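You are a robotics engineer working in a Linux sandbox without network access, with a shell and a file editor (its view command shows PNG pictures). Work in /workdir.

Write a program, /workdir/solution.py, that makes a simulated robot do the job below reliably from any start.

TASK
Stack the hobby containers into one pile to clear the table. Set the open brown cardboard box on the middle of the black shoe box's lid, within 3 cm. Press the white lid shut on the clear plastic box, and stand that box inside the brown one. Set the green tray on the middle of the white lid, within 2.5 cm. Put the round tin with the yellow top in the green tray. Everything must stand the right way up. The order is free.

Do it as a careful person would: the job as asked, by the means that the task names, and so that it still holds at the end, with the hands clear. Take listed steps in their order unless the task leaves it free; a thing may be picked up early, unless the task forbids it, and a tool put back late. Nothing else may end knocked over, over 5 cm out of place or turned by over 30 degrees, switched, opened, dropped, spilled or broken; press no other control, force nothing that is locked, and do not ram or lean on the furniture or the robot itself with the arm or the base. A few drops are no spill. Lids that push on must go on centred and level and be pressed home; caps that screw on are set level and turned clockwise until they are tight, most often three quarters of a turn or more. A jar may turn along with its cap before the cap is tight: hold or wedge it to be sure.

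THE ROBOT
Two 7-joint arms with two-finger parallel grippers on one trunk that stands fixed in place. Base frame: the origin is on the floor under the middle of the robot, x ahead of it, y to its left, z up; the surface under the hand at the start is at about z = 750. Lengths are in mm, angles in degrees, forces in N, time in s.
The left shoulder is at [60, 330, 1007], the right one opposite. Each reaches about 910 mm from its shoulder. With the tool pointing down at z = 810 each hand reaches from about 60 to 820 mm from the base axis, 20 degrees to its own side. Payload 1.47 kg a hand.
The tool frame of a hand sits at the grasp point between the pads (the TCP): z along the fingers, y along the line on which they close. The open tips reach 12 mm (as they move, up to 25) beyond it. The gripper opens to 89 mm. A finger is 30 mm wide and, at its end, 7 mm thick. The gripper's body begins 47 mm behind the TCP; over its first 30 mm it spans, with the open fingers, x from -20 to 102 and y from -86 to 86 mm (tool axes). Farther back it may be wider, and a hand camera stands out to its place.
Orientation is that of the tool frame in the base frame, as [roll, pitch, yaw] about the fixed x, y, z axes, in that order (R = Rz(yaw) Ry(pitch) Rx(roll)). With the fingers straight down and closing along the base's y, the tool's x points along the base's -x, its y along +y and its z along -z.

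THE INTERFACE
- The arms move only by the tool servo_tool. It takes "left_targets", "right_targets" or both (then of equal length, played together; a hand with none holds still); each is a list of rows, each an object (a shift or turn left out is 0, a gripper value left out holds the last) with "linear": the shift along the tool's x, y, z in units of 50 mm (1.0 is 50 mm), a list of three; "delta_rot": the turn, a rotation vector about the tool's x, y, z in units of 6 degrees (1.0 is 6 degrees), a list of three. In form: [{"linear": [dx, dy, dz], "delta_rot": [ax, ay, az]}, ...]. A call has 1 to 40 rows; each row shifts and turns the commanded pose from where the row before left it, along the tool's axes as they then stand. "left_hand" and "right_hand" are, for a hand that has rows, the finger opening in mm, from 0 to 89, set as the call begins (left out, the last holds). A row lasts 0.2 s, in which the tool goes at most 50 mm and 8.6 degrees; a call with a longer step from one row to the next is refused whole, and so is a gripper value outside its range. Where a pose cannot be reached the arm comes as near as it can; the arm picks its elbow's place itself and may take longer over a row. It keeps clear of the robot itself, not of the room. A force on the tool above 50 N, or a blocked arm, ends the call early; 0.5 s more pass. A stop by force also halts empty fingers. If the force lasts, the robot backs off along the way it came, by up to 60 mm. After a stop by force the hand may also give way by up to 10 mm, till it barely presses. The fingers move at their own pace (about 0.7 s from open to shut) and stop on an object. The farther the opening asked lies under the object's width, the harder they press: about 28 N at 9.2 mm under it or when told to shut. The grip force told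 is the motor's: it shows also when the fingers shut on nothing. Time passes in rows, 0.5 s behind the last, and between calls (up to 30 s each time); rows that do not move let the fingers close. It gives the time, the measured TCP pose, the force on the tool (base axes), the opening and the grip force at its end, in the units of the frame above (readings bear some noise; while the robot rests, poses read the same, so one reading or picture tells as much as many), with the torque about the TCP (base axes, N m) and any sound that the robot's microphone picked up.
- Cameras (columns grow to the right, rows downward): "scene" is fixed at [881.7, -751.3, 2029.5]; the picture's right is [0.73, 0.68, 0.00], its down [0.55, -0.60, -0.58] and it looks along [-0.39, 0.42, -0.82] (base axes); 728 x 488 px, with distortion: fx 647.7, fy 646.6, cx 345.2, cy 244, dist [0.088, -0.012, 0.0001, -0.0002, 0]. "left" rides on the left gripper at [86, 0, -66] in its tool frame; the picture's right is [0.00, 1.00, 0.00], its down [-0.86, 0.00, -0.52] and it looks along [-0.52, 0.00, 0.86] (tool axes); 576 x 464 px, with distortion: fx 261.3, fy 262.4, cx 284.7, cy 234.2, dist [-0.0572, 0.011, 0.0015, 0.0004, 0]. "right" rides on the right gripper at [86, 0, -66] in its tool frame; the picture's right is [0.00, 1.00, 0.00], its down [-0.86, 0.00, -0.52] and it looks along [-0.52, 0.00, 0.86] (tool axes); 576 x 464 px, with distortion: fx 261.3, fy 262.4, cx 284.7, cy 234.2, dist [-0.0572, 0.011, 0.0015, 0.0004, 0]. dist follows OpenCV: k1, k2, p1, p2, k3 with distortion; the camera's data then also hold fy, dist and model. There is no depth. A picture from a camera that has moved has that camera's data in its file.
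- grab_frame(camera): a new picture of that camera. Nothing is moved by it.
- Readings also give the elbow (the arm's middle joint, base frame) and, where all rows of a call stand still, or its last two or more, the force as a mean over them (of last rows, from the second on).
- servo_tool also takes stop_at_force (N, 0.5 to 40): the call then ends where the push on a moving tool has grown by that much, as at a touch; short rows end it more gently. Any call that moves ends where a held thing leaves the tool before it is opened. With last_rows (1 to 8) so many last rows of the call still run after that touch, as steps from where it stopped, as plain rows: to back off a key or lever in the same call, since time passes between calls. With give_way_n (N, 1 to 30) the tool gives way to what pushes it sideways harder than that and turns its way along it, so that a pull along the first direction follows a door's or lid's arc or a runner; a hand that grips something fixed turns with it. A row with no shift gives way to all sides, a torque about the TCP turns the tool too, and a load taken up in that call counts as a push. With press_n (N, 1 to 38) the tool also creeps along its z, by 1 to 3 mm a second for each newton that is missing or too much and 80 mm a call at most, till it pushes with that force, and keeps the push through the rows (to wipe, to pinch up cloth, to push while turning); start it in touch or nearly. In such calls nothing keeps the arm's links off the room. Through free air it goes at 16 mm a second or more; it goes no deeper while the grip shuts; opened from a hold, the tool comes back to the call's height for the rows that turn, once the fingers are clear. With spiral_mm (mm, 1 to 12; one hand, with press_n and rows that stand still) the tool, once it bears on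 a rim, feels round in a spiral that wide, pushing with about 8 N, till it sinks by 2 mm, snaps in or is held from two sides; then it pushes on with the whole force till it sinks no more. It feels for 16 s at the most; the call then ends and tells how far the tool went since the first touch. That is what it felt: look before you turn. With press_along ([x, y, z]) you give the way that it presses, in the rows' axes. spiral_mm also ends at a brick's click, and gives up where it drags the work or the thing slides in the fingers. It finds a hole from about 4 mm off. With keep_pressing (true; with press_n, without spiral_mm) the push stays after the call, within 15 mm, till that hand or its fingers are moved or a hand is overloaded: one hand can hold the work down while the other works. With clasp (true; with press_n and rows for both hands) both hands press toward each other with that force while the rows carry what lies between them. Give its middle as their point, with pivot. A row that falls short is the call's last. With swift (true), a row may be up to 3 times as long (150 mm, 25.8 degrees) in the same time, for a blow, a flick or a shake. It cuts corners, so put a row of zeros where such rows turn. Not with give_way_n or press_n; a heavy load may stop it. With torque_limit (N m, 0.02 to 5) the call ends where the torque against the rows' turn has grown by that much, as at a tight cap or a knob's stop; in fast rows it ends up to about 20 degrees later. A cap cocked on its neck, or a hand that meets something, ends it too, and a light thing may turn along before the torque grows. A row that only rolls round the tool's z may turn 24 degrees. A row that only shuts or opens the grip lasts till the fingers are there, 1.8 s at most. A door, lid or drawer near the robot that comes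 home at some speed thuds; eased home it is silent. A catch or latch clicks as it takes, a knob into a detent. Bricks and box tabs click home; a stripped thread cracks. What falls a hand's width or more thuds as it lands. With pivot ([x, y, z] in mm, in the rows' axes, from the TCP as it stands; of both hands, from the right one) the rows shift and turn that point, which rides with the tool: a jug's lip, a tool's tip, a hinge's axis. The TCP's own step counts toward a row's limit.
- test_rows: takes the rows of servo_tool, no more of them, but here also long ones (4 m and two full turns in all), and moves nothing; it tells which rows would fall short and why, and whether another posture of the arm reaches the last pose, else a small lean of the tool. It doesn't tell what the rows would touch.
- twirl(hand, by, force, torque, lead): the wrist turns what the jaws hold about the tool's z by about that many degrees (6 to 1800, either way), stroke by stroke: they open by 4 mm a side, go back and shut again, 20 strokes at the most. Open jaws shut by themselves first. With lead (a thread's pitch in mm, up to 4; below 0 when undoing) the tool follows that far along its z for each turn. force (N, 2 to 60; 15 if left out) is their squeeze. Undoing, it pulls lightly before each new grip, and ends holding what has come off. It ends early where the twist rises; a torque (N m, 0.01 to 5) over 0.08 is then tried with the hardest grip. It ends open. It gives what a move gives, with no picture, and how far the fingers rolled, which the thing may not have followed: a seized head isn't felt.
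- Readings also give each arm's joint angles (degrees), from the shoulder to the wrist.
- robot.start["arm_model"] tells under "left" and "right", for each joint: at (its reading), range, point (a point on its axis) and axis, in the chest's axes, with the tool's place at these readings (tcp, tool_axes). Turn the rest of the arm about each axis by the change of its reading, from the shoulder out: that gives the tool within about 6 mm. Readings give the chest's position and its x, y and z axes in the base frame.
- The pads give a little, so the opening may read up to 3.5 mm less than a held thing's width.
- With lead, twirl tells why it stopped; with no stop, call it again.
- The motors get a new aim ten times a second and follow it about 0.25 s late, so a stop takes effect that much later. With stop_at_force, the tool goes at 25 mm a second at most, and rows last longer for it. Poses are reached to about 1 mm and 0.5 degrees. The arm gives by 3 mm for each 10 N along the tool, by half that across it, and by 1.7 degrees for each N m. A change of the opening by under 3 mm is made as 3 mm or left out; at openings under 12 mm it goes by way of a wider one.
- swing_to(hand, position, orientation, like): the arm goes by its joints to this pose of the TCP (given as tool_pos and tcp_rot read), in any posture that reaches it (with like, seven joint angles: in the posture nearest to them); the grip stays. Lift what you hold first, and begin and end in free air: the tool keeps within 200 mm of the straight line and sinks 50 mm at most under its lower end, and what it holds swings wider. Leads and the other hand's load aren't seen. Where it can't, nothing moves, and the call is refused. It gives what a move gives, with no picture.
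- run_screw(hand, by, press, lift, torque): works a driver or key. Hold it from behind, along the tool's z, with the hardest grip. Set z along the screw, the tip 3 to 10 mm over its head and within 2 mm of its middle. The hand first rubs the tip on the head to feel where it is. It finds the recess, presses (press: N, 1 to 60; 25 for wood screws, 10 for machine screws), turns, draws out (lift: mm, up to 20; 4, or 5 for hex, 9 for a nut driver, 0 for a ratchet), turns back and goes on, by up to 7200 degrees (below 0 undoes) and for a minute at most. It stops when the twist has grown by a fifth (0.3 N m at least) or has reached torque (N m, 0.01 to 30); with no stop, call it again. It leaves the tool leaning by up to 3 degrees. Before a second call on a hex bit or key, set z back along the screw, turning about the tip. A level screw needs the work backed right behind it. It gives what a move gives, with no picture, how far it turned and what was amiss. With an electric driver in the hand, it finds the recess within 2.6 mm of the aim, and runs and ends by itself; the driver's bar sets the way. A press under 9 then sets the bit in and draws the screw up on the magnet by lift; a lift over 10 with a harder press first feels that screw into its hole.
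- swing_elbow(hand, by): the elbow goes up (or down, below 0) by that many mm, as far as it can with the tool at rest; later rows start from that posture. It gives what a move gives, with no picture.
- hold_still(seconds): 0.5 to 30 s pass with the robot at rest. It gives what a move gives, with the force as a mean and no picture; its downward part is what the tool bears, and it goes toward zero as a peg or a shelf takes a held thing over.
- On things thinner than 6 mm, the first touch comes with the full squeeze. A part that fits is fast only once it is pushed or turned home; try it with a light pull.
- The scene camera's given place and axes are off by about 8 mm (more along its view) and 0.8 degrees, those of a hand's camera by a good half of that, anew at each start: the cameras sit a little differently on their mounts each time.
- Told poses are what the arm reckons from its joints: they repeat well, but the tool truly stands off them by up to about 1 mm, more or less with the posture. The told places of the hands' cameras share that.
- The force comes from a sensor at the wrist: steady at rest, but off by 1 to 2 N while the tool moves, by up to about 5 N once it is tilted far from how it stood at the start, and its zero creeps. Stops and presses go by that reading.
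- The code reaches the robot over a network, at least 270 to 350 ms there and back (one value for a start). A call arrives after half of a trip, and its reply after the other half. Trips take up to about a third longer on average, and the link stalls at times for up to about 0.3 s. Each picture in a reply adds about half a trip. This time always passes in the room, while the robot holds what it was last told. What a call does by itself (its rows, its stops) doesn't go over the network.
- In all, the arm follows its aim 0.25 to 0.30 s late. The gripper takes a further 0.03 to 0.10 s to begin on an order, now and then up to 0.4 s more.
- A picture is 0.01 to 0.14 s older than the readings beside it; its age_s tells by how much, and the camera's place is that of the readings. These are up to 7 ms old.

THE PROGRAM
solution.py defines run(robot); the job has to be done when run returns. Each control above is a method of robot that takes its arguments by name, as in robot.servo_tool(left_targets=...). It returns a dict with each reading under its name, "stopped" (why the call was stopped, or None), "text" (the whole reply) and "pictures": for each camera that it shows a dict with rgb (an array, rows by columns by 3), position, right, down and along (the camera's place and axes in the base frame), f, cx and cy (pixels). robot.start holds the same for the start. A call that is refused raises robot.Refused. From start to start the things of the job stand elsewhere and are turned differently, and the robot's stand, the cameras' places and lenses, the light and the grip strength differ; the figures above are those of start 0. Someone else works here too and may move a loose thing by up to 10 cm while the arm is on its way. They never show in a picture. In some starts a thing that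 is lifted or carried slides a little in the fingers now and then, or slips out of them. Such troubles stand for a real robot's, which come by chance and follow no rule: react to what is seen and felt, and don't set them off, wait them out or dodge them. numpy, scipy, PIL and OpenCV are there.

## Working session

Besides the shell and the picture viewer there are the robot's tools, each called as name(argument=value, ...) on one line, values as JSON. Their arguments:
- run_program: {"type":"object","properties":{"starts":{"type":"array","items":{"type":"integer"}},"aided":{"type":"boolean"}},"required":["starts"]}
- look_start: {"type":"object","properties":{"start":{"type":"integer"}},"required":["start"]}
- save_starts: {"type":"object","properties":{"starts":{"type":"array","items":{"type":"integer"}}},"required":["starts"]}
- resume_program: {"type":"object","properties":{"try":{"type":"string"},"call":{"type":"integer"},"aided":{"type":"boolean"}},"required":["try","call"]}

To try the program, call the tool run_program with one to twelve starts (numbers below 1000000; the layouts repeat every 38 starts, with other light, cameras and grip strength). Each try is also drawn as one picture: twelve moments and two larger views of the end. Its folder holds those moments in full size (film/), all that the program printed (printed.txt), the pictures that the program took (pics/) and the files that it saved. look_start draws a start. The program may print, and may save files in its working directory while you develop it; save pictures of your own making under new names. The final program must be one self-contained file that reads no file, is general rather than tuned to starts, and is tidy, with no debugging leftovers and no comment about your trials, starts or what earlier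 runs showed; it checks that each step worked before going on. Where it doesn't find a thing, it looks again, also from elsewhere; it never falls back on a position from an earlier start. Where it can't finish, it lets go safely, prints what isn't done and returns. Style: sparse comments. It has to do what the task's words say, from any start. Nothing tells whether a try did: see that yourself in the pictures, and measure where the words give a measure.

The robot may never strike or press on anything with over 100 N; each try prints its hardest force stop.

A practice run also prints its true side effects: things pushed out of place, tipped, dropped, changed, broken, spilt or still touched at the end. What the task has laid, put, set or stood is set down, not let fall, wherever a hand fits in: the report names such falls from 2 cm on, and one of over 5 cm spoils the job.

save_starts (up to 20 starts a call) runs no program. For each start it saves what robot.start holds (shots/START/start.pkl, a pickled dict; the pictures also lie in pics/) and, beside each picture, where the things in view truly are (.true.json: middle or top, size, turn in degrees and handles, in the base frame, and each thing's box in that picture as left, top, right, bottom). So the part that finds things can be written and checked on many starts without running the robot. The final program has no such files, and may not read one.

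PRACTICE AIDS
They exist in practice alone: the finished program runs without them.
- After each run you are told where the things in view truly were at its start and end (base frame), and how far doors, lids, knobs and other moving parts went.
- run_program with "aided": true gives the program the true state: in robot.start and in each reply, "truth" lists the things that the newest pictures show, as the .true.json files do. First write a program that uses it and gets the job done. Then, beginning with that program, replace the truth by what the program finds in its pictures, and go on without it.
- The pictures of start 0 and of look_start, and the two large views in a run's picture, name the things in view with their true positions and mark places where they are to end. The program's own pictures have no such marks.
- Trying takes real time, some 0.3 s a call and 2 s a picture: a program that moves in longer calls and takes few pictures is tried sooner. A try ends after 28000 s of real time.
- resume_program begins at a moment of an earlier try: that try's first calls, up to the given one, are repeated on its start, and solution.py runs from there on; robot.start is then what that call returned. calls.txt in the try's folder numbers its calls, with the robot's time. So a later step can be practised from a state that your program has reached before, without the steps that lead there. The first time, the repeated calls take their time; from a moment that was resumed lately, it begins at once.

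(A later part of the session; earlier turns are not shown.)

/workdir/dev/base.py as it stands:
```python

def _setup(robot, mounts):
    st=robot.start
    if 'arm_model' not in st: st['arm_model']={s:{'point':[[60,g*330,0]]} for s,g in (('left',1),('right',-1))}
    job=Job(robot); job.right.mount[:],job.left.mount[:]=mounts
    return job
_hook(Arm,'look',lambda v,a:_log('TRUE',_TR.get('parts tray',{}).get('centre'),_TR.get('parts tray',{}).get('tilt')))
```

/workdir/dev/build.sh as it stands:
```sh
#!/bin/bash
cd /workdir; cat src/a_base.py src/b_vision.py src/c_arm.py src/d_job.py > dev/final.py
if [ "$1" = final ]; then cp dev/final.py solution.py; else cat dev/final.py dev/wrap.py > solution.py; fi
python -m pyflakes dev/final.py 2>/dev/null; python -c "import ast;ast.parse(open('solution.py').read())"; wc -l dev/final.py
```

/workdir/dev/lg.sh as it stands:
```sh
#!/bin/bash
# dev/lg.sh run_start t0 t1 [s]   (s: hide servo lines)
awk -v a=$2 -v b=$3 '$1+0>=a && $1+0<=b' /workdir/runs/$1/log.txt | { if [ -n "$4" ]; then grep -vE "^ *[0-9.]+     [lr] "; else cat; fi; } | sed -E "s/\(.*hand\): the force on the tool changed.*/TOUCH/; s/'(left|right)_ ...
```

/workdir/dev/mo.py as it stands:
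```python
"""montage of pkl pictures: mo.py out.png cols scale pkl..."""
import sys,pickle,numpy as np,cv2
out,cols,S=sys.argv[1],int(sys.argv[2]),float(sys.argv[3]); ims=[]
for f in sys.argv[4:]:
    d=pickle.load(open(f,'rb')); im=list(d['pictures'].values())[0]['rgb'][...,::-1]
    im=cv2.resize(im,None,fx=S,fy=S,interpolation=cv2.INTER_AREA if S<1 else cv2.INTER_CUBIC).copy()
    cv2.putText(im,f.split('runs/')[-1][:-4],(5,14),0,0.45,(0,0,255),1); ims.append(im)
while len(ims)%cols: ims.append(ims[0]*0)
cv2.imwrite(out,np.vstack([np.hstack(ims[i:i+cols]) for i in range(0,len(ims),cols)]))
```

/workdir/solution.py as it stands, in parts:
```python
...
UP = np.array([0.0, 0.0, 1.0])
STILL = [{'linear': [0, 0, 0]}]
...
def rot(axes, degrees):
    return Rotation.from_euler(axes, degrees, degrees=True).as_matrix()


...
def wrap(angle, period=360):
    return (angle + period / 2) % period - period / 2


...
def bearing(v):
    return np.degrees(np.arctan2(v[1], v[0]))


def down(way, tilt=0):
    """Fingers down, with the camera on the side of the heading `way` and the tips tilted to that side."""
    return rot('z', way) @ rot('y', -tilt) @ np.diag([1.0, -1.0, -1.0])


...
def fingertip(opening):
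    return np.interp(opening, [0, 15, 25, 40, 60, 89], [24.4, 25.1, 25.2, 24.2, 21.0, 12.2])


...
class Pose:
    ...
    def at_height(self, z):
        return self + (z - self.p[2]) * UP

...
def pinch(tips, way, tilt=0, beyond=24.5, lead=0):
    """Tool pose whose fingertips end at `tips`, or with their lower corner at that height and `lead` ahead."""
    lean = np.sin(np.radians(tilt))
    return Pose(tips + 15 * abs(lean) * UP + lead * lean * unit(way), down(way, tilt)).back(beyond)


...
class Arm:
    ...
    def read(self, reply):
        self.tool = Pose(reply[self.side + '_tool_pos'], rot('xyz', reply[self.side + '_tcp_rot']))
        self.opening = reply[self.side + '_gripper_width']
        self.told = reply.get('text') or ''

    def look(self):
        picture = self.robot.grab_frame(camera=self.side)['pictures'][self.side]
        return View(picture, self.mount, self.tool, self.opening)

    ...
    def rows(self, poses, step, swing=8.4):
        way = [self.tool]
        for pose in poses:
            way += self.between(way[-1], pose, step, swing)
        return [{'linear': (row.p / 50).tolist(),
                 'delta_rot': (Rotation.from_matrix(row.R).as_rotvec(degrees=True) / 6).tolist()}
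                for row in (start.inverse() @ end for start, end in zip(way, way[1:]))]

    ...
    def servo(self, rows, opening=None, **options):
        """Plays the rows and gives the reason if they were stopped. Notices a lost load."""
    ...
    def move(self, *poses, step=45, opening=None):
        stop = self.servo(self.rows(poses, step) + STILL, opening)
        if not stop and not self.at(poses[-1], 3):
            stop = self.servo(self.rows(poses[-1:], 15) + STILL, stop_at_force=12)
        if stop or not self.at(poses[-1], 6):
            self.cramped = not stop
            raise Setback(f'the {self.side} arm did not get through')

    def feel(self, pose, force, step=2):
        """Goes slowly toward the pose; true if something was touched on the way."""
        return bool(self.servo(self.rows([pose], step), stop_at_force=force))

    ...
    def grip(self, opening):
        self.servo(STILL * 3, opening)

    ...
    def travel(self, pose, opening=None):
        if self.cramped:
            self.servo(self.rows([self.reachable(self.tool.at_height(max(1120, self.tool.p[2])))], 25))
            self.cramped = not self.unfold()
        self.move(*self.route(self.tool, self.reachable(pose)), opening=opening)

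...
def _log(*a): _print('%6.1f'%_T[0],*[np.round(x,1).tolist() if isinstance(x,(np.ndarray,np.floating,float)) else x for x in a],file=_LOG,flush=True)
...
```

resume_program(try="041_start22", call=376, aided=true)

```text
start 22: the program ran to its end; ended at 836 s after 14 calls; force stops 0; side effects: parts tray tipped; parts tray was dropped, not set down; picture: runs/053_start22/film.png
truly, at the start (base frame, mm): kit box middle [417.0, 432.0, 768.0], turned -73.0 degrees; box lid middle [440.0, 0.0, 852.0], turned 0.0 degrees; lidded parts box middle [428.0, -557.0, 780.0], turned 111.0 degrees; kit box top [417.0, 432.0, 751.0], turned -73.0 degrees; parts tray middle [738.0, -208.0, 758.0], turned 0.0 degrees; lid middle [510.0, -230.0, 763.0], turned -90.0 degrees; tin of beeswax middle [610.0, 200.0, 762.0], turned -90.0 degrees; parts tray top [738.0, -208.0, 751.0], turned 0.0 degrees; shoe box middle [440.0, 0.0, 808.0], turned 0.0 degrees; side panel middle [735.0, 90.0, 807.0], turned 18.0 degrees; front bumper middle [643.0, -23.0, 751.0], turned -12.0 degrees; rear bumper middle [667.0, 10.0, 751.0], turned -49.0 degrees; hub disc middle [686.0, 33.0, 751.0], turned -25.0 degrees; windscreen frame middle [735.0, 118.0, 789.0], turned 108.0 degrees; steering wheel middle [738.0, 104.0, 771.0], turned 108.0 degrees; side panel middle [730.0, 106.0, 757.0], turned 18.0 degrees
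truly, at the end (base frame, mm): kit box middle [439.0, -1.0, 888.0], turned -90.0 degrees; box lid middle [439.0, -2.0, 852.0], turned 0.0 degrees; lidded parts box middle [434.0, -16.0, 902.0], turned 178.0 degrees; parts tray middle [611.0, -357.0, 797.0], turned 29.0 degrees; lid middle [434.0, -16.0, 931.0], turned 178.0 degrees; tin of beeswax middle [610.0, 200.0, 762.0], turned -90.0 degrees; parts tray top [608.0, -352.0, 797.0], turned 29.0 degrees; knock-out middle [694.0, -133.0, 751.0], turned 6.0 degrees; wood chip middle [628.0, -76.0, 751.0], turned -102.0 degrees; knock-out middle [698.0, -124.0, 751.0], turned 6.0 degrees; spoked wheel middle [704.0, -132.0, 751.0], turned 6.0 degrees; axle bar middle [683.0, -70.0, 751.0], turned -80.0 degrees; spoked wheel middle [753.0, -132.0, 751.0], turned 10.0 degrees; front bumper middle [643.0, -23.0, 751.0], turned -12.0 degrees; floor plate middle [747.0, -99.0, 754.0], turned -123.0 degrees; nose panel middle [712.0, -60.0, 751.0], turned -101.0 degrees
```

```bash
cd /workdir && dev/lg.sh 053_start22 0 2000 | cut -c1-150;  python dev/mo.py /tmp/m.png 3 0.55 runs/053_start22/s00*.pkl
```

```text
 819.1 r 19 {h: 0.0} [604.0, -349.8, 852.0] [180.0, 0.0, 113.4] F [-0.2, 0.0, -0.1] w 0.0 
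 820.6 r 3 [603.7, -350.0, 803.9] [180.0, 0.0, 113.3] F [-0.5, -0.1, 0.1] w 0.0 
 823.1 r 10 {'saf': 3} [604.5, -350.4, 792.1] [180.0, 0.0, 113.3] F [-0.1, -0.1, 0.6] w 0.0 row 9 TOUCH
 823.1 TRUE [627.0, -402.0, 760.0] 178
 825.4 r 4 [602.3, -343.9, 791.9] [179.9, 0.2, 113.3] F [-0.4, -1.1, 3.2] w 0.0 
 825.4 TRUE [624.0, -396.0, 760.0] 178
 827.2 r 2 [601.7, -339.7, 791.6] [179.6, 0.5, 113.1] F [-0.6, -2.7, 11.1] w 0.0 
 827.2 TRUE [624.0, -392.0, 764.0] 174
 829.1 r 2 [595.4, -334.6, 776.2] [-179.5, -0.7, 113.6] F [-0.8, 0.1, -0.1] w 0.0 
 829.1 TRUE [612.0, -361.0, 797.0] 94
 830.9 r 2 [597.8, -335.3, 779.4] [179.7, 0.0, 113.1] F [-0.5, 0.0, -0.1] w 0.0 
 830.9 TRUE [613.0, -361.0, 797.0] 94
 835.3 r 14 [554.1, -233.4, 858.5] [179.7, 0.0, 113.1] F [-0.4, 0.1, 0.2] w 0.0 
 835.3 TRUE [611.0, -357.0, 797.0] 89
```

View /tmp/m.png

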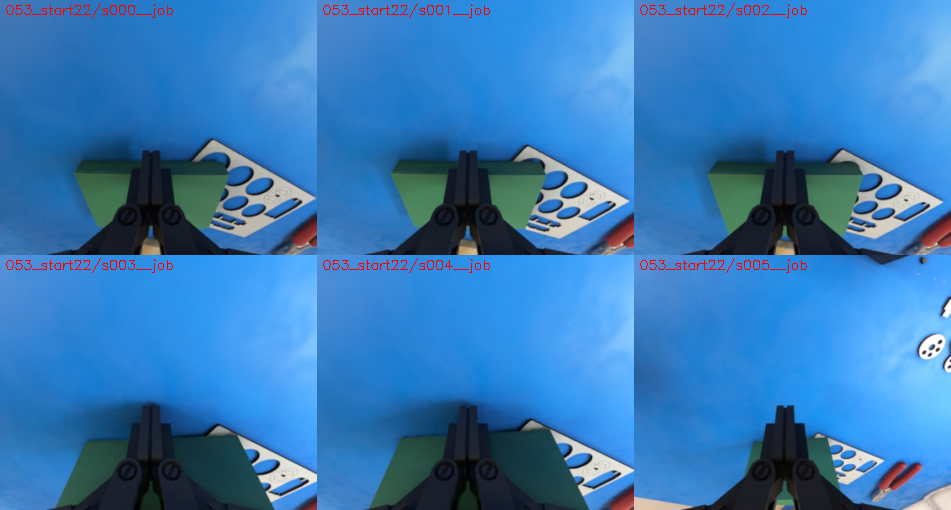

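```bash
cd /workdir && cat > dev/e26.py <<'E'
def _job(robot):
    job=_setup(robot,([2.5, 0.45, 11.67, 0.25, 0.67, 0.39],[-3.87, 1.36, -3.19, -0.19, 0.46, 0.41]))
    arm,tray=job.right,job.tray
    def true():
        t=_TR['parts tray']; return Pose(t['centre'],rot('z',23+wrap(t['yaw']-23,180))),t['tilt']
    arm.move(Pose([600,-380,950],down(113)),opening=0); arm.look()
    for d,lean in ((5,12),(2,12),(8,12),(11,12),(8,20),(3,20),(5,6),(0,12)):
        T,tilt=true(); out=T.R[:,1]
        if tilt<170: _log('NOT FLIPPED',tilt); break
        p=Pose(T@[0,45,8],down(bearing(out),-lean))@Pose([15-d,0,-fingertip(0)])
        arm.move(p+40*UP); arm.move(p+10*UP); arm.feel(p+-6*UP,2); top=arm.tool
        stop=arm.servo(arm.rows([top+(-3*UP),top+(20*out-9*UP)],2),stop_at_force=25)
        arm.move(top+(45*out+15*UP),top+(90*out+130*UP),step=15); arm.look()
        T2,tilt=true(); _log('RESULT',d,lean,tilt,(T2.p-T.p)@out,stop[:20])
        if 80<tilt<100:
            q=Pose(T2.p+(25+fingertip(0))*UP,down(bearing(out)))
            arm.move(q+60*out); arm.move(q+-15*out,step=5); arm.move(q+130*UP); arm.look()
_run=_job
E
dev/build.sh; cat dev/base.py dev/e26.py >> solution.py
```

```text
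1412 dev/final.py
```

resume_program(try="041_start22", call=376, aided=true)

```text
start 22: the program ran to its end; ended at 925 s after 50 calls; force stops 0; side effects: parts tray tipped; parts tray was dropped, not set down; picture: runs/054_start22/film.png
truly, at the start (base frame, mm): kit box middle [417.0, 432.0, 768.0], turned -73.0 degrees; box lid middle [440.0, 0.0, 852.0], turned 0.0 degrees; lidded parts box middle [428.0, -557.0, 780.0], turned 111.0 degrees; kit box top [417.0, 432.0, 751.0], turned -73.0 degrees; parts tray middle [738.0, -208.0, 758.0], turned 0.0 degrees; lid middle [510.0, -230.0, 763.0], turned -90.0 degrees; tin of beeswax middle [610.0, 200.0, 762.0], turned -90.0 degrees; parts tray top [738.0, -208.0, 751.0], turned 0.0 degrees; shoe box middle [440.0, 0.0, 808.0], turned 0.0 degrees; side panel middle [735.0, 90.0, 807.0], turned 18.0 degrees; front bumper middle [643.0, -23.0, 751.0], turned -12.0 degrees; rear bumper middle [667.0, 10.0, 751.0], turned -49.0 degrees; hub disc middle [686.0, 33.0, 751.0], turned -25.0 degrees; windscreen frame middle [735.0, 118.0, 789.0], turned 108.0 degrees; steering wheel middle [738.0, 104.0, 771.0], turned 108.0 degrees; side panel middle [730.0, 106.0, 757.0], turned 18.0 degrees
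truly, at the end (base frame, mm): kit box middle [439.0, -1.0, 888.0], turned -90.0 degrees; box lid middle [439.0, -2.0, 852.0], turned 0.0 degrees; lidded parts box middle [434.0, -16.0, 902.0], turned 178.0 degrees; parts tray middle [620.0, -377.0, 760.0], turned 37.0 degrees; lid middle [434.0, -16.0, 931.0], turned 178.0 degrees; tin of beeswax middle [610.0, 200.0, 762.0], turned -90.0 degrees; parts tray top [619.0, -377.0, 767.0], turned 37.0 degrees; wood chip middle [628.0, -76.0, 751.0], turned -102.0 degrees; knock-out middle [694.0, -133.0, 751.0], turned 6.0 degrees; knock-out middle [698.0, -124.0, 751.0], turned 6.0 degrees; spoked wheel middle [704.0, -132.0, 751.0], turned 6.0 degrees; axle bar middle [683.0, -70.0, 751.0], turned -80.0 degrees; shoe box middle [439.0, -2.0, 808.0], turned 0.0 degrees; plywood sheet middle [731.0, -390.0, 751.0], turned -7.0 degrees; spoked wheel middle [753.0, -132.0, 751.0], turned 10.0 degrees; front bumper middle [643.0, -23.0, 751.0], turned -12.0 degrees
```

```bash
cd /workdir && grep -E "RESULT|TRUE|NOT|CRASH|stop_at_force': 25" runs/054_start22/log.txt | tr -s ' ' | cut -c1-170
```

```text
 818.2 TRUE [626.0, -402.0, 760.0] 178
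 827.8 r 13 {'stop_at_force': 25} [595.2, -328.2, 779.8] [-179.9, 12.0, 113.0] F [-0.5, -0.2, 0.0] w 0.0 
 831.3 TRUE [623.0, -395.0, 760.0] 178
 831.3 RESULT 5 12 178 7.6 
 840.9 r 13 {'stop_at_force': 25} [588.2, -319.7, 778.8] [179.8, 12.1, 115.0] F [-0.5, -0.3, 0.1] w 0.0 
 844.5 TRUE [624.0, -389.0, 760.0] 178
 844.5 RESULT 2 12 178 5.0 
 854.2 r 13 {'stop_at_force': 25} [585.1, -323.1, 779.7] [-179.9, 12.1, 120.9] F [-0.2, -0.2, 0.1] w 0.0 
 857.8 TRUE [619.0, -382.0, 760.0] 178
 857.8 RESULT 8 12 178 8.6 
 867.6 r 13 {'stop_at_force': 25} [579.4, -319.9, 780.2] [179.9, 12.0, 123.4] F [-0.5, 0.1, 0.0] w 0.0 
 871.1 TRUE [623.0, -378.0, 760.0] 178
 871.1 RESULT 11 12 178 1.2 
 880.6 r 13 {'stop_at_force': 25} [573.1, -315.7, 778.3] [179.7, 19.8, 129.1] F [-0.4, -0.2, 0.0] w 0.0 
 884.2 TRUE [620.0, -376.0, 760.0] 178
 884.2 RESULT 8 20 178 3.4 
 894.0 r 13 {'stop_at_force': 25} [569.4, -310.1, 778.0] [179.9, 20.0, 127.9] F [0.6, -2.1, 3.5] w 0.0 
 897.5 TRUE [620.0, -378.0, 760.0] 178
 897.5 RESULT 3 20 178 -1.6 
 907.3 r 13 {'stop_at_force': 25} [571.7, -316.9, 779.7] [179.9, 5.8, 128.1] F [-0.3, -0.2, 0.1] w 0.0 
 910.8 TRUE [619.0, -377.0, 760.0] 178
 910.8 RESULT 5 6 178 1.4 
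 920.4 r 13 {'stop_at_force': 25} [568.4, -309.7, 776.9] [179.8, 11.8, 126.8] F [-0.2, -0.3, 0.1] w 0.0 
 923.9 TRUE [620.0, -377.0, 760.0] 178
 923.9 RESULT 0 12 178 -0.6 
```

```bash
cd /workdir && cat > dev/e26.py <<'E'
def _job(robot):
    job=_setup(robot,([2.5, 0.45, 11.67, 0.25, 0.67, 0.39],[-3.87, 1.36, -3.19, -0.19, 0.46, 0.41]))
    arm,tray=job.right,job.tray
    T=tray.pose=Pose([626.5,-402.4,750],rot('z',23.3))
    d=3; out=T.R[:,1]
    p=T@pinch(np.array([0,45-d+15,18]),90,0,fingertip(0))
    arm.travel(p+60*UP,0); arm.move(p+12*UP); arm.feel(p+-8*UP,3); top=arm.tool
    def step(dx,dz):
        r=robot.servo_tool(right_targets=[{'linear':[dx/50,0,dz/50]}]+STILL*2); arm.read(r); arm.look()
        t=_TR['parts tray']; _log('STEP',dx,dz,'tool',(arm.tool.p-top.p)@out,arm.tool.p[2]-top.p[2],'F',np.array(r['right_wrist_force'])@out,r['right_wrist_force'][2],'tray',(t['centre']-T.p)@out,t['tilt'],t['foot_top_z'])
    for k in range(3): step(0,2)
    for k in range(8): step(2,0)
    for k in range(5): step(1,2)
_run=_job
E
dev/build.sh; cat dev/base.py dev/e26.py >> solution.py
```

```text
1412 dev/final.py
```

resume_program(try="041_start22", call=376, aided=true)

```text
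start 22: the program ran to its end; ended at 857 s after 35 calls; force stops 0; side effects: parts tray tipped; parts tray was dropped, not set down; picture: runs/055_start22/film.png
truly, at the start (base frame, mm): kit box middle [417.0, 432.0, 768.0], turned -73.0 degrees; box lid middle [440.0, 0.0, 852.0], turned 0.0 degrees; lidded parts box middle [428.0, -557.0, 780.0], turned 111.0 degrees; kit box top [417.0, 432.0, 751.0], turned -73.0 degrees; parts tray middle [738.0, -208.0, 758.0], turned 0.0 degrees; lid middle [510.0, -230.0, 763.0], turned -90.0 degrees; tin of beeswax middle [610.0, 200.0, 762.0], turned -90.0 degrees; parts tray top [738.0, -208.0, 751.0], turned 0.0 degrees; shoe box middle [440.0, 0.0, 808.0], turned 0.0 degrees; side panel middle [735.0, 90.0, 807.0], turned 18.0 degrees; front bumper middle [643.0, -23.0, 751.0], turned -12.0 degrees; rear bumper middle [667.0, 10.0, 751.0], turned -49.0 degrees; hub disc middle [686.0, 33.0, 751.0], turned -25.0 degrees; windscreen frame middle [735.0, 118.0, 789.0], turned 108.0 degrees; steering wheel middle [738.0, 104.0, 771.0], turned 108.0 degrees; side panel middle [730.0, 106.0, 757.0], turned 18.0 degrees
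truly, at the end (base frame, mm): kit box middle [439.0, -1.0, 888.0], turned -90.0 degrees; box lid middle [439.0, -2.0, 852.0], turned 0.0 degrees; lidded parts box middle [434.0, -16.0, 902.0], turned 178.0 degrees; parts tray middle [619.0, -403.0, 760.0], turned 17.0 degrees; lid middle [434.0, -16.0, 931.0], turned 178.0 degrees; tin of beeswax middle [610.0, 200.0, 762.0], turned -90.0 degrees; parts tray top [619.0, -403.0, 767.0], turned 17.0 degrees; plywood sheet middle [726.0, -386.0, 751.0], turned -8.0 degrees; hub disc middle [766.0, -355.0, 751.0], turned -8.0 degrees; spoked wheel middle [704.0, -132.0, 751.0], turned 6.0 degrees; spoked wheel middle [753.0, -132.0, 751.0], turned 10.0 degrees; axle bar middle [683.0, -70.0, 751.0], turned -80.0 degrees; floor plate middle [747.0, -99.0, 754.0], turned -123.0 degrees; spoked wheel middle [789.0, -130.0, 751.0], turned -44.0 degrees; display base middle [655.0, -605.0, 756.0], turned -90.0 degrees; nose panel middle [712.0, -60.0, 751.0], turned -101.0 degrees
```

```bash
cd /workdir && grep -E "STEP|CRASH" runs/055_start22/log.txt | tr -s ' ' | cut -c1-170
```

```text
 824.8 STEP 0 2 tool -0.0 -0.2 F 0.5 3.7 tray 0.2 178 [750.0, 770.0]
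 826.8 STEP 0 2 tool -0.1 -0.2 F 1.2 7.4 tray 0.2 178 [750.0, 770.0]
 828.8 STEP 0 2 tool -0.0 -0.4 F 0.6 10.8 tray 0.2 178 [750.0, 770.0]
 830.9 STEP 2 0 tool 0.1 -0.4 F -0.6 10.9 tray 0.2 178 [750.0, 770.0]
 833.0 STEP 2 0 tool 1.7 -0.2 F -1.5 10.4 tray 2.0 175 [750.0, 777.0]
 835.1 STEP 2 0 tool 6.5 -0.5 F 1.2 10.3 tray 7.8 157 [750.0, 803.0]
 837.2 STEP 2 0 tool 8.5 -6.3 F 0.2 0.1 tray 2.4 178 [750.0, 770.0]
 839.5 STEP 2 0 tool 10.3 -6.1 F 0.1 -0.1 tray 2.4 178 [750.0, 770.0]
 841.6 STEP 2 0 tool 12.2 -6.0 F -0.2 0.0 tray 2.4 178 [750.0, 770.0]
 843.8 STEP 2 0 tool 14.2 -6.3 F -0.1 0.1 tray 2.4 178 [750.0, 770.0]
 845.8 STEP 2 0 tool 16.6 -6.4 F -0.0 0.0 tray 2.4 178 [750.0, 770.0]
 847.9 STEP 1 2 tool 17.5 -8.4 F 0.1 -0.1 tray 2.4 178 [750.0, 770.0]
 850.0 STEP 1 2 tool 18.6 -10.6 F 0.1 0.1 tray 2.4 178 [750.0, 770.0]
 852.0 STEP 1 2 tool 19.5 -11.6 F 0.1 0.0 tray 2.4 178 [750.0, 770.0]
 854.0 STEP 1 2 tool 20.4 -13.8 F 0.2 0.0 tray 2.4 178 [750.0, 770.0]
 856.2 STEP 1 2 tool 21.7 -16.2 F 0.1 0.2 tray 2.4 178 [750.0, 770.0]
```

```bash
cd /workdir && cat > dev/e26.py <<'E'
TRIALS=((3,0,11,8),(3,0,8,8),(5,0,11,8),(1.5,0,11,8),(7,0,11,8),(5,8,10,10),(8,8,10,10),(2,8,10,10))
def _job(robot):
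    job=_setup(robot,([2.5, 0.45, 11.67, 0.25, 0.67, 0.39],[-3.87, 1.36, -3.19, -0.19, 0.46, 0.41]))
    arm,tray=job.right,job.tray
    def true():
        t=_TR['parts tray']; return Pose(t['centre'],rot('z',23+wrap(t['yaw']-23,180))),t['tilt']
    def by(*shifts):
        arm.servo([{'linear':(np.array(s)@arm.tool.R/50).tolist()} for s in shifts]+STILL)
    arm.move(Pose([600,-380,950],down(113)),opening=0); arm.look()
    for d,lean,deep,far in TRIALS:
        T,tilt=true(); out=T.R[:,1]
        if tilt<10:
            p=Pose(T@[0,45,8],down(bearing(out)))@Pose([15-2.5,0,-fingertip(0)])
            arm.move(p+40*UP); arm.move(p+10*UP); arm.feel(p+-6*UP,2); top=arm.tool
            by(*[-11/3*UP]*3,*[2*out]*4); arm.move(top+(45*out+15*UP),top+(90*out+130*UP),step=15); arm.look()
            T,tilt=true(); _log('BACK',tilt)
            if 80<tilt<100:
                q=Pose(T.p+(25+fingertip(0))*UP,down(bearing(out)))
                arm.move(q+130*UP-60*out if 0 else q+(130*UP-60*out),q+-60*out); arm.move(q+15*out,step=5); arm.move(q+130*UP); arm.look(); T,tilt=true()
        if tilt<170: _log('NOT FLIPPED',tilt); break
        if np.linalg.norm(T.p[:2]-[520,-400])>45:
            q=Pose(T.p+(8+fingertip(0))*UP,down(bearing(out))); arm.move(q+60*UP,q+10*UP); arm.feel(q+-5*UP,2); by(-2*UP)
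            by(*[(np.array([520,-400,T.p[2]])-T.p)/12]*12); arm.move(arm.tool+130*UP); arm.look(); T,tilt=true(); out=T.R[:,1]
        p=Pose(T@[0,45,8],down(bearing(out),-lean))@Pose([15-d,0,-fingertip(0)])
        arm.move(p+40*UP); arm.move(p+10*UP); arm.feel(p+-6*UP,2); top=arm.tool
        by(*[-deep/3*UP]*3,*[far/4*out]*4); got=arm.tool.p-top.p
        arm.move(top+(45*out+15*UP),top+(90*out+130*UP),step=15); arm.look()
        T2,tilt=true(); _log('RESULT',d,lean,deep,far,'tilt',tilt,'moved',(T2.p-T.p)@out,'finger',got@out,got[2])
        if 80<tilt<100:
            q=Pose(T2.p+(25+fingertip(0))*UP,down(bearing(out)))
            arm.move(q+60*out); arm.move(q+-15*out,step=5); arm.move(q+130*UP); arm.look()
_run=_job
E
dev/build.sh; cat dev/base.py dev/e26.py >> solution.py
```

```text
1412 dev/final.py
```

resume_program(try="041_start22", call=376, aided=true)

```text
start 22: the program ran to its end; ended at 945 s after 65 calls; force stops 0; side effects: parts tray tipped; picture: runs/056_start22/film.png
truly, at the start (base frame, mm): kit box middle [417.0, 432.0, 768.0], turned -73.0 degrees; box lid middle [440.0, 0.0, 852.0], turned 0.0 degrees; lidded parts box middle [428.0, -557.0, 780.0], turned 111.0 degrees; kit box top [417.0, 432.0, 751.0], turned -73.0 degrees; parts tray middle [738.0, -208.0, 758.0], turned 0.0 degrees; lid middle [510.0, -230.0, 763.0], turned -90.0 degrees; tin of beeswax middle [610.0, 200.0, 762.0], turned -90.0 degrees; parts tray top [738.0, -208.0, 751.0], turned 0.0 degrees; shoe box middle [440.0, 0.0, 808.0], turned 0.0 degrees; side panel middle [735.0, 90.0, 807.0], turned 18.0 degrees; front bumper middle [643.0, -23.0, 751.0], turned -12.0 degrees; rear bumper middle [667.0, 10.0, 751.0], turned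 -49.0 degrees; hub disc middle [686.0, 33.0, 751.0], turned -25.0 degrees; windscreen frame middle [735.0, 118.0, 789.0], turned 108.0 degrees; steering wheel middle [738.0, 104.0, 771.0], turned 108.0 degrees; side panel middle [730.0, 106.0, 757.0], turned 18.0 degrees
truly, at the end (base frame, mm): kit box middle [439.0, -1.0, 888.0], turned -90.0 degrees; box lid middle [439.0, -2.0, 852.0], turned 0.0 degrees; lidded parts box middle [434.0, -16.0, 902.0], turned 178.0 degrees; parts tray middle [522.0, -379.0, 758.0], turned 21.0 degrees; lid middle [434.0, -16.0, 931.0], turned 178.0 degrees; tin of beeswax middle [610.0, 200.0, 762.0], turned -90.0 degrees; parts tray top [522.0, -379.0, 765.0], turned 21.0 degrees; shoe box middle [439.0, -2.0, 808.0], turned 0.0 degrees; knock-out middle [694.0, -133.0, 751.0], turned 6.0 degrees; knock-out middle [698.0, -124.0, 751.0], turned 6.0 degrees; spoked wheel middle [704.0, -132.0, 751.0], turned 6.0 degrees; axle bar middle [683.0, -70.0, 751.0], turned -80.0 degrees; front bumper middle [643.0, -23.0, 751.0], turned -12.0 degrees; plywood sheet middle [722.0, -386.0, 751.0], turned -10.0 degrees; nose panel middle [712.0, -60.0, 751.0], turned -101.0 degrees; spoked wheel middle [753.0, -132.0, 751.0], turned 10.0 degrees
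```

```bash
cd /workdir && grep -E "RESULT|BACK|NOT|CRASH" runs/056_start22/log.txt | tr -s ' ' | cut -c1-170
```

```text
 842.2 RESULT 3 0 11 8 tilt 180 moved -4.8 finger 7.9 -10.6
 854.5 RESULT 3 0 8 8 tilt 179 moved -8.7 finger 8.3 -8.6
 868.6 RESULT 5 0 11 8 tilt 180 moved 36.7 finger 2.5 -0.5
 880.8 RESULT 1.5 0 11 8 tilt 180 moved -9.5 finger 8.1 -11.1
 894.9 RESULT 7 0 11 8 tilt 180 moved 38.0 finger 2.2 -0.4
 918.6 RESULT 5 8 10 10 tilt 180 moved 2.1 finger 10.4 -9.7
 932.2 RESULT 8 8 10 10 tilt 180 moved 13.8 finger 7.6 -0.9
 944.3 RESULT 2 8 10 10 tilt 180 moved 1.5 finger 10.3 -10.2
```

```bash
cd /workdir && cat > dev/e26.py <<'E'
PRE=[(0,3),(0,3)]
FLICKS=[(3,0,PRE+[(2,0),(2,0),(0,0),(3,9)]),(3,0,PRE+[(4,0),(4,5),(4,5)]),(3,0,PRE+[(5,0),(8,10),(25,0)]),
        (4.5,6,PRE+[(4,0),(4,4),(4,4)]),(3,0,[(0,4),(0,4),(0,4),(6,3)]),(3,0,PRE+[(12,9),(12,0)])]
CATCH=[(3.5,0,6,11),(4.5,6,6,13),(3.5,3,8,12)]
def _job(robot):
    job=_setup(robot,([2.5, 0.45, 11.67, 0.25, 0.67, 0.39],[-3.87, 1.36, -3.19, -0.19, 0.46, 0.41]))
    arm,tray=job.right,job.tray
    def true():
        t=_TR['parts tray']; return Pose(t['centre'],rot('z',23+wrap(t['yaw']-23,180))),t['tilt']
    def by(*shifts):
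        arm.servo([{'linear':(np.array(s)@arm.tool.R/50).tolist()} for s in shifts]+STILL)
    def ready():
        T,tilt=true(); out=T.R[:,1]
        if tilt>170 and np.linalg.norm(T.p[:2]-[520,-400])>45:
            q=Pose(T.p+(8+fingertip(0))*UP,down(bearing(out))); arm.move(q+60*UP,q+10*UP,opening=0); arm.feel(q+-5*UP,2); by(-2*UP)
            by(*[(np.array([520,-400,T.p[2]])-T.p)/12]*12); arm.move(arm.tool+130*UP); arm.look(); T,tilt=true()
        return T,T.R[:,1],tilt
    arm.move(Pose([600,-380,950],down(113)),opening=0); arm.look()
    for d,roll,deep,far in CATCH:
        T,out,tilt=ready()
        R=rot('x',-roll)@down(0)
        p=T@Pose(np.array([0,45-d,8])-R@[0,-44.5,12.2],R)
        arm.move(p+60*UP,opening=89); arm.move(p+10*UP); arm.feel(p+-6*UP,2); top=arm.tool
        by(*[-deep/2*UP]*2,*[far/6*out]*6); arm.look(); a=true()[1]; got=arm.tool.p-top.p
        arm.grip(75); w=arm.opening; arm.servo(arm.rows([arm.tool+25*UP],8)+STILL); arm.look()
        _log('RESULT catch',d,roll,deep,far,'tilt',a,'finger',got@out,got[2],'w',w,'lifted',true()[1],_TR['parts tray']['foot_top_z'])
        arm.servo(arm.rows([arm.tool+-24*UP],8)+STILL); arm.grip(89); arm.move(arm.tool+130*UP); arm.look()
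    for d,lean,rows in FLICKS:
        T,out,tilt=ready()
        if tilt<170: _log('NOT FLIPPED',tilt); break
        p=Pose(T@[0,45,8],down(bearing(out),-lean))@Pose([15-d,0,-fingertip(0)])
        arm.move(p+40*UP,opening=0); arm.move(p+10*UP); arm.feel(p+-6*UP,2); top=arm.tool
        by(*[a*out-b*UP for a,b in rows]); got=arm.tool.p-top.p
        arm.move(top+(45*out+15*UP),top+(90*out+130*UP),step=15); arm.look()
        T2,tilt=true(); _log('RESULT',d,lean,rows,'tilt',tilt,'moved',(T2.p-T.p)@out,'finger',got@out,got[2])
        if 80<tilt<100:
            q=Pose(T2.p+(25+fingertip(0))*UP,down(bearing(out)))
            arm.move(q+60*out); arm.move(q+-15*out,step=5); arm.move(q+130*UP); arm.look()
_run=_job
E
dev/build.sh; cat dev/base.py dev/e26.py >> solution.py
```

```text
1412 dev/final.py
```

resume_program(try="041_start22", call=376, aided=true)

```text
start 22: the program ran to its end; ended at 946 s after 71 calls; force stops 0; side effects: parts tray was dropped, not set down; picture: runs/057_start22/film.png
truly, at the start (base frame, mm): kit box middle [417.0, 432.0, 768.0], turned -73.0 degrees; box lid middle [440.0, 0.0, 852.0], turned 0.0 degrees; lidded parts box middle [428.0, -557.0, 780.0], turned 111.0 degrees; kit box top [417.0, 432.0, 751.0], turned -73.0 degrees; parts tray middle [738.0, -208.0, 758.0], turned 0.0 degrees; lid middle [510.0, -230.0, 763.0], turned -90.0 degrees; tin of beeswax middle [610.0, 200.0, 762.0], turned -90.0 degrees; parts tray top [738.0, -208.0, 751.0], turned 0.0 degrees; shoe box middle [440.0, 0.0, 808.0], turned 0.0 degrees; side panel middle [735.0, 90.0, 807.0], turned 18.0 degrees; front bumper middle [643.0, -23.0, 751.0], turned -12.0 degrees; rear bumper middle [667.0, 10.0, 751.0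], turned -49.0 degrees; hub disc middle [686.0, 33.0, 751.0], turned -25.0 degrees; windscreen frame middle [735.0, 118.0, 789.0], turned 108.0 degrees; steering wheel middle [738.0, 104.0, 771.0], turned 108.0 degrees; side panel middle [730.0, 106.0, 757.0], turned 18.0 degrees
truly, at the end (base frame, mm): kit box middle [439.0, -1.0, 888.0], turned -90.0 degrees; box lid middle [439.0, -2.0, 852.0], turned 0.0 degrees; lidded parts box middle [434.0, -16.0, 902.0], turned 178.0 degrees; parts tray middle [534.0, -321.0, 758.0], turned 16.0 degrees; lid middle [434.0, -16.0, 931.0], turned 178.0 degrees; tin of beeswax middle [610.0, 200.0, 762.0], turned -90.0 degrees; parts tray top [534.0, -321.0, 751.0], turned 16.0 degrees; knock-out middle [694.0, -133.0, 751.0], turned 6.0 degrees; knock-out middle [698.0, -124.0, 751.0], turned 6.0 degrees; spoked wheel middle [704.0, -132.0, 751.0], turned 6.0 degrees; shoe box middle [439.0, -2.0, 808.0], turned 0.0 degrees; axle bar middle [683.0, -70.0, 751.0], turned -80.0 degrees; plywood sheet middle [723.0, -386.0, 751.0], turned -9.0 degrees; front bumper middle [643.0, -23.0, 751.0], turned -12.0 degrees; hub disc middle [764.0, -356.0, 751.0], turned -9.0 degrees; spoked wheel middle [753.0, -132.0, 751.0], turned 10.0 degrees
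```

```bash
cd /workdir && grep -E "RESULT|BACK|NOT|CRASH" $(ls -d runs/*_start22 | tail -1)/log.txt | tr -s ' ' | cut -c1-190
```

```text
 844.3 RESULT catch 3.5 0 6 11 tilt 180 finger 9.1 -1.7 w 79.4 lifted 180 [750.0, 766.0]
 866.7 RESULT catch 4.5 6 6 13 tilt 180 finger 14.2 -6.6 w 74.9 lifted 180 [750.0, 766.0]
 886.4 RESULT catch 3.5 3 8 12 tilt 180 finger 10.9 -5.5 w 77.7 lifted 180 [750.0, 766.0]
 905.7 RESULT 3 0 [(0, 3), (0, 3), (2, 0), (2, 0), (0, 0), (3, 9)] tilt 90 moved 40.3 finger 6.8 -15.6
 925.4 RESULT 3 0 [(0, 3), (0, 3), (4, 0), (4, 5), (4, 5)] tilt 90 moved 44.8 finger 12.6 -16.1
 945.2 RESULT 3 0 [(0, 3), (0, 3), (5, 0), (8, 10), (25, 0)] tilt 0 moved 80.0 finger 37.7 -15.8
 945.2 NOT FLIPPED 0
```

```bash
cd /workdir && cat > dev/e26.py <<'E'
ROWS=[(0,3),(0,3),(5,0),(8,9),(25,0)]
FLICKS=[(3,0),(4.5,0),(1.5,0),(6,0),(3,8),(5,8),(7,8),(9,8),(1.5,8),(7,14),(10,14),(4,14)]
def _job(robot):
    job=_setup(robot,([2.5, 0.45, 11.67, 0.25, 0.67, 0.39],[-3.87, 1.36, -3.19, -0.19, 0.46, 0.41]))
    arm,tray=job.right,job.tray
    def true():
        t=_TR['parts tray']; return Pose(t['centre'],rot('z',23+wrap(t['yaw']-23,180))),t['tilt']
    def by(*shifts):
        arm.servo([{'linear':(np.array(s)@arm.tool.R/50).tolist()} for s in shifts]+STILL)
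    def flick(d,lean,rows):
        T,tilt=true(); out=T.R[:,1]
        p=Pose(T@[0,45,8],down(bearing(out),-lean))@Pose([15-d,0,-fingertip(0)])
        arm.move(p+60*UP,p+10*UP,opening=0); arm.feel(p+-6*UP,2); top=arm.tool
        by(*[a*out-b*UP for a,b in rows]); got=arm.tool.p-top.p; f=arm.told
        arm.move(top+(55*out+15*UP),top+(110*out+130*UP),step=15); arm.look()
        return got@out,got[2],(true()[0].p-T.p)@out
    def push(s):
        T,tilt=true(); out=T.R[:,1]*s
        q=Pose(T.p+(25+fingertip(0))*UP,down(bearing(T.R[:,1])))
        arm.move(arm.tool.at_height(940),(q+-50*out).at_height(940),q+-50*out); arm.move(q+15*out,step=8); arm.move(q+130*UP); arm.look()
    def drag(y):
        T,tilt=true()
        if np.linalg.norm(T.p[:2]-[500,y])>40:
            q=Pose(T.p+((8 if tilt>90 else -6.5)+fingertip(0))*UP,down(bearing(T.R[:,1]))); arm.move(q+70*UP,q+10*UP,opening=0); arm.feel(q+-5*UP,2); by(-2*UP)
            by(*[(np.array([500,y,T.p[2]])-T.p)/10]*10); arm.move(arm.tool+130*UP); arm.look()
    arm.move(Pose([600,-380,950],down(113)),opening=0); arm.look()
    for d,lean in FLICKS:
        for k in range(4):
            if true()[1]<10:
                drag(-450); flick(2.5,0,[(0,3),(0,3),(4,0),(4,4),(4,5)]); _log('BACK',true()[1])
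                if 80<true()[1]<100: push(1)
        if true()[1]<170: _log('NOT FLIPPED',true()[1]); break
        drag(-420)
        r=flick(d,lean,ROWS)
        _log('RESULT',d,lean,'tilt',true()[1],'finger, moved',np.array(r))
        if 80<true()[1]<100: push(-1)
_run=_job
E
dev/build.sh; cat dev/base.py dev/e26.py >> solution.py
```

```text
1412 dev/final.py
```

resume_program(try="041_start22", call=376, aided=true)

```text
start 22: the program ran to its end; ended at 933 s after 58 calls; force stops 1, the hardest at 50 N; side effects: parts tray tipped; picture: runs/058_start22/film.png
truly, at the start (base frame, mm): kit box middle [417.0, 432.0, 768.0], turned -73.0 degrees; box lid middle [440.0, 0.0, 852.0], turned 0.0 degrees; lidded parts box middle [428.0, -557.0, 780.0], turned 111.0 degrees; kit box top [417.0, 432.0, 751.0], turned -73.0 degrees; parts tray middle [738.0, -208.0, 758.0], turned 0.0 degrees; lid middle [510.0, -230.0, 763.0], turned -90.0 degrees; tin of beeswax middle [610.0, 200.0, 762.0], turned -90.0 degrees; parts tray top [738.0, -208.0, 751.0], turned 0.0 degrees; shoe box middle [440.0, 0.0, 808.0], turned 0.0 degrees; side panel middle [735.0, 90.0, 807.0], turned 18.0 degrees; front bumper middle [643.0, -23.0, 751.0], turned -12.0 degrees; rear bumper middle [667.0, 10.0, 751.0], turned -49.0 degrees; hub disc middle [686.0, 33.0, 751.0], turned -25.0 degrees; windscreen frame middle [735.0, 118.0, 789.0], turned 108.0 degrees; steering wheel middle [738.0, 104.0, 771.0], turned 108.0 degrees; side panel middle [730.0, 106.0, 757.0], turned 18.0 degrees
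truly, at the end (base frame, mm):
```

```bash
cd /workdir && grep -E "RESULT|BACK|NOT|CRASH" $(ls -d runs/*_start22 | tail -1)/log.txt | tr -s ' ' | cut -c1-190
```

```text
 840.1 RESULT 3 0 tilt 90 finger, moved [38.7, -15.3, 55.8]
 869.5 RESULT 4.5 0 tilt 0 finger, moved [38.2, -15.3, 46.5]
 891.2 BACK 0
 902.5 BACK 0
 913.6 BACK 0
 924.7 BACK 90
 932.7 NOT FLIPPED 90
```

```bash
cd /workdir && grep -B3 -A3 "above\|50 N\|exceed" runs/058_start22/log.txt | tr -s ' ' | cut -c1-170 | head -12; sed -i 's/^ROWS=.*/ROWS=[(0,3),(0,3),(5,0),(6,9)]/; s/^FLICKS=.*/FLICKS=[(1.5,0),(6,0),(3,8),(5,8),(7,8),(9,8),(1.5,8),(7,14),(10,14),(4,14),(7.5,0)]/; s/for k in range(4):/for k in range(0):/; s/arm.move(top+(55\*out+15\*UP),top+(110\*out+130\*UP),step=15)/arm.move(top+(35*out+15*UP),top+(110*out+130*UP),step=8)/' dev/e26.py; dev/build.sh; cat dev/base.py dev/e26.py >> solution.py
```

```text
1412 dev/final.py
```

resume_program(try="041_start22", call=376, aided=true)

```text
start 22: the program ran to its end; ended at 876 s after 29 calls; force stops 0; side effects: parts tray tipped; parts tray was dropped, not set down; picture: runs/059_start22/film.png
truly, at the start (base frame, mm): kit box middle [417.0, 432.0, 768.0], turned -73.0 degrees; box lid middle [440.0, 0.0, 852.0], turned 0.0 degrees; lidded parts box middle [428.0, -557.0, 780.0], turned 111.0 degrees; kit box top [417.0, 432.0, 751.0], turned -73.0 degrees; parts tray middle [738.0, -208.0, 758.0], turned 0.0 degrees; lid middle [510.0, -230.0, 763.0], turned -90.0 degrees; tin of beeswax middle [610.0, 200.0, 762.0], turned -90.0 degrees; parts tray top [738.0, -208.0, 751.0], turned 0.0 degrees; shoe box middle [440.0, 0.0, 808.0], turned 0.0 degrees; side panel middle [735.0, 90.0, 807.0],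 turned 18.0 degrees; front bumper middle [643.0, -23.0, 751.0], turned -12.0 degrees; rear bumper middle [667.0, 10.0, 751.0], turned -49.0 degrees; hub disc middle [686.0, 33.0, 751.0], turned -25.0 degrees; windscreen frame middle [735.0, 118.0, 789.0], turned 108.0 degrees; steering wheel middle [738.0, 104.0, 771.0], turned 108.0 degrees; side panel middle [730.0, 106.0, 757.0], turned 18.0 degrees
truly, at the end (base frame, mm):
```

```bash
cd /workdir && grep -E "RESULT|BACK|NOT|CRASH" $(ls -d runs/*_start22 | tail -1)/log.txt | tr -s ' ' | cut -c1-190; tail -12 runs/058_start22/log.txt | tr -s ' ' | cut -c1-170
```

```text
 842.1 RESULT 1.5 0 tilt 179 finger, moved [11.6, -15.3, -2.0]
 867.8 RESULT 6 0 tilt 90 finger, moved [4.1, -0.7, 48.1]
 875.3 NOT FLIPPED 90
 913.6 BACK 0
 916.5 r 7 {'right_hand': 0.0} [498.4, -426.2, 800.3] [-179.9, 0.2, 121.0] F [-0.2, -0.1, 0.0] w 0.0 
 918.7 r 8 {'stop_at_force': 2} [499.4, -425.8, 790.3] [-179.9, 0.2, 121.0] F [-0.3, -0.2, 0.1] w 0.0 row 7 (right hand): the force on the tool changed by as much as 
 920.9 r 6 [491.3, -415.6, 774.4] [-179.7, -0.2, 120.7] F [-0.2, -0.2, -0.1] w 0.0 row 6 (right hand): the force on the tool passed its limit at 50 
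 924.7 r 14 [442.3, -330.1, 920.3] [-179.8, 0.3, 121.3] F [-0.2, 0.0, 0.0] w 0.0 
 924.7 TRUE [510.0, -439.0, 795.0] 90
 924.7 BACK 90
 928.1 r 9 [536.4, -481.9, 844.1] [179.9, 0.0, 121.8] F [-0.3, -0.2, 0.0] w 0.0 
 931.0 r 10 [501.0, -426.7, 844.2] [179.8, 0.0, 121.8] F [-0.2, -0.2, -0.1] w 0.0 
 932.7 r 4 [511.6, -438.3, 974.4] [-179.8, 0.2, 122.2] F [-0.2, 0.1, -0.2] w 0.0 
 932.7 TRUE [510.0, -439.0, 795.0] 90
 932.7 NOT FLIPPED 90
```

```bash
cd /workdir && sed -i 's/^ROWS=.*/ROWS=[(0,3),(0,3),(5,0),(6,7.5)]/; s/^FLICKS=.*/FLICKS=[(4,0),(3,8),(5,8),(7,8),(9,8),(7,14),(10,14),(4,14),(5.5,0),(2.5,0),(4,0)]/; s/arm.move(q+15\*out,step=8); arm.move(q+130\*UP); arm.look()/arm.move(q+15*out,step=8); arm.move(q+130*UP,q+(130*UP+70*out)); arm.look()/; s/top+(110\*out+130\*UP),step=8)/top+(110*out+130*UP),top+(20*out+160*UP),step=12)/' dev/e26.py; dev/build.sh; cat dev/base.py dev/e26.py >> solution.py
```

```text
1412 dev/final.py
```

resume_program(try="041_start22", call=376, aided=true)

```text
start 22: the program ran to its end; ended at 869 s after 25 calls; force stops 0; side effects: parts tray was dropped, not set down; picture: runs/060_start22/film.png
truly, at the start (base frame, mm): kit box middle [417.0, 432.0, 768.0], turned -73.0 degrees; box lid middle [440.0, 0.0, 852.0], turned 0.0 degrees; lidded parts box middle [428.0, -557.0, 780.0], turned 111.0 degrees; kit box top [417.0, 432.0, 751.0], turned -73.0 degrees; parts tray middle [738.0, -208.0, 758.0], turned 0.0 degrees; lid middle [510.0, -230.0, 763.0], turned -90.0 degrees; tin of beeswax middle [610.0, 200.0, 762.0], turned -90.0 degrees; parts tray top [738.0, -208.0, 751.0], turned 0.0 degrees; shoe box middle [440.0, 0.0, 808.0], turned 0.0 degrees; side panel middle [735.0, 90.0,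 807.0], turned 18.0 degrees; front bumper middle [643.0, -23.0, 751.0], turned -12.0 degrees; rear bumper middle [667.0, 10.0, 751.0], turned -49.0 degrees; hub disc middle [686.0, 33.0, 751.0], turned -25.0 degrees; windscreen frame middle [735.0, 118.0, 789.0], turned 108.0 degrees; steering wheel middle [738.0, 104.0, 771.0], turned 108.0 degrees; side panel middle [730.0, 106.0, 757.0], turned 18.0 degrees
truly, at the end (base frame, mm): kit box middle [439.0, -1.0, 888.0], turned -90.0 degrees; box lid middle [439.0, -2.0, 852.0], turned 0.0 degrees; lidded parts box middle [434.0, -16.0, 902.0], turned 178.0 degrees; parts tray middle [482.0, -357.0, 758.0], turned 19.0 degrees; lid middle [434.0, -16.0, 931.0], turned 178.0 degrees; tin of beeswax middle [610.0, 200.0, 762.0], turned -90.0 degrees; parts tray top [482.0, -357.0, 751.0], turned 19.0 degrees; plywood sheet middle [722.0, -387.0, 751.0], turned -9.0 degrees; hub disc middle [763.0, -356.0, 751.0], turned -9.0 degrees; spoked wheel middle [704.0, -132.0, 751.0], turned 6.0 degrees; display base middle [655.0, -605.0, 756.0], turned -90.0 degrees; shoe box middle [439.0, -2.0, 808.0], turned 0.0 degrees; axle bar middle [683.0, -70.0, 751.0], turned -80.0 degrees; spoked wheel middle [753.0, -132.0, 751.0], turned 10.0 degrees; front bumper middle [643.0, -23.0, 751.0], turned -12.0 degrees; floor plate middle [747.0, -99.0, 754.0], turned -123.0 degrees
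```

```bash
cd /workdir && grep -E "RESULT|BACK|NOT|CRASH" $(ls -d runs/*_start22 | tail -1)/log.txt | tr -s ' ' | cut -c1-190
```

```text
 843.9 RESULT 4 0 tilt 180 finger, moved [12.9, -1.8, -9.6]
 868.0 RESULT 3 8 tilt 0 finger, moved [10.9, -12.1, 66.1]
 868.0 NOT FLIPPED 0
```

```bash
cd /workdir && cat > dev/e26.py <<'E'
A=[(0,3),(0,3),(5,0),(8,7),(25,0)]; B=[(0,4),(0,4),(4,0),(10,5),(25,0)]; C=[(0,5),(0,5),(14,3),(25,0)]
FLICKS=[(3.5,A),(3.5,B),(3.5,C),(5,A),(5,B),(5,C),(2.5,A),(2.5,B),(2.5,C),(6,A),(6,B),(6,C)]
def _job(robot):
    job=_setup(robot,([2.5, 0.45, 11.67, 0.25, 0.67, 0.39],[-3.87, 1.36, -3.19, -0.19, 0.46, 0.41]))
    arm,tray=job.right,job.tray
    def true():
        t=_TR['parts tray']; return Pose(t['centre'],rot('z',23+wrap(t['yaw']-23,180))),t['tilt']
    def by(*shifts):
        arm.servo([{'linear':(np.array(s)@arm.tool.R/50).tolist()} for s in shifts]+STILL)
    def see(*way):
        arm.move(*way,Pose(true()[0].p,arm.tool.R).at_height(980),step=25); arm.look()
    def flick(d,rows):
        T,tilt=true(); out=T.R[:,1]
        p=Pose(T@[0,45,8],down(bearing(out)))@Pose([15-d,0,-fingertip(0)])
        arm.move(p+60*UP,p+10*UP,opening=0); arm.feel(p+-6*UP,2); top=arm.tool
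        by(*[a*out-b*UP for a,b in rows]); got=arm.tool.p-top.p
        see(top+(70*out+15*UP),top+(110*out+130*UP))
        return got@out,got[2],(true()[0].p-T.p)@out
    def push(s):
        T,tilt=true(); out=T.R[:,1]*s
        q=Pose(T.p+(25+fingertip(0))*UP,down(bearing(T.R[:,1])))
        arm.move((q+-50*out).at_height(940),q+-50*out); arm.move(q+15*out,step=8); see(q+130*UP)
    def drag(y):
        T,tilt=true()
        if np.linalg.norm(T.p[:2]-[500,y])>45:
            q=Pose(T.p+((8 if tilt>90 else -6.5)+fingertip(0))*UP,down(bearing(T.R[:,1]))); arm.move(q+70*UP,q+10*UP,opening=0); arm.feel(q+-5*UP,2); by(-2*UP)
            by(*[(np.array([500,y,T.p[2]])-T.p)/10]*10); see(arm.tool+130*UP)
    arm.move(Pose([600,-380,950],down(113)),opening=0); arm.look()
    for d,rows in FLICKS:
        for k in range(5):
            if true()[1]<10:
                drag(-450); flick((4,2,7,3,5)[k],[(0,4),(0,4),(4,0),(8,5)]); _log('BACK',true()[1])
                if 80<true()[1]<100: push(1)
        if true()[1]<170: _log('NOT FLIPPED',true()[1]); break
        drag(-420)
        r=flick(d,rows)
        _log('RESULT',d,'ABC'[[A,B,C].index(rows)],'tilt',true()[1],'finger, moved',np.array(r))
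        if 80<true()[1]<100: push(-1)
_run=_job
E
dev/build.sh; cat dev/base.py dev/e26.py >> solution.py
```

```text
1412 dev/final.py
```

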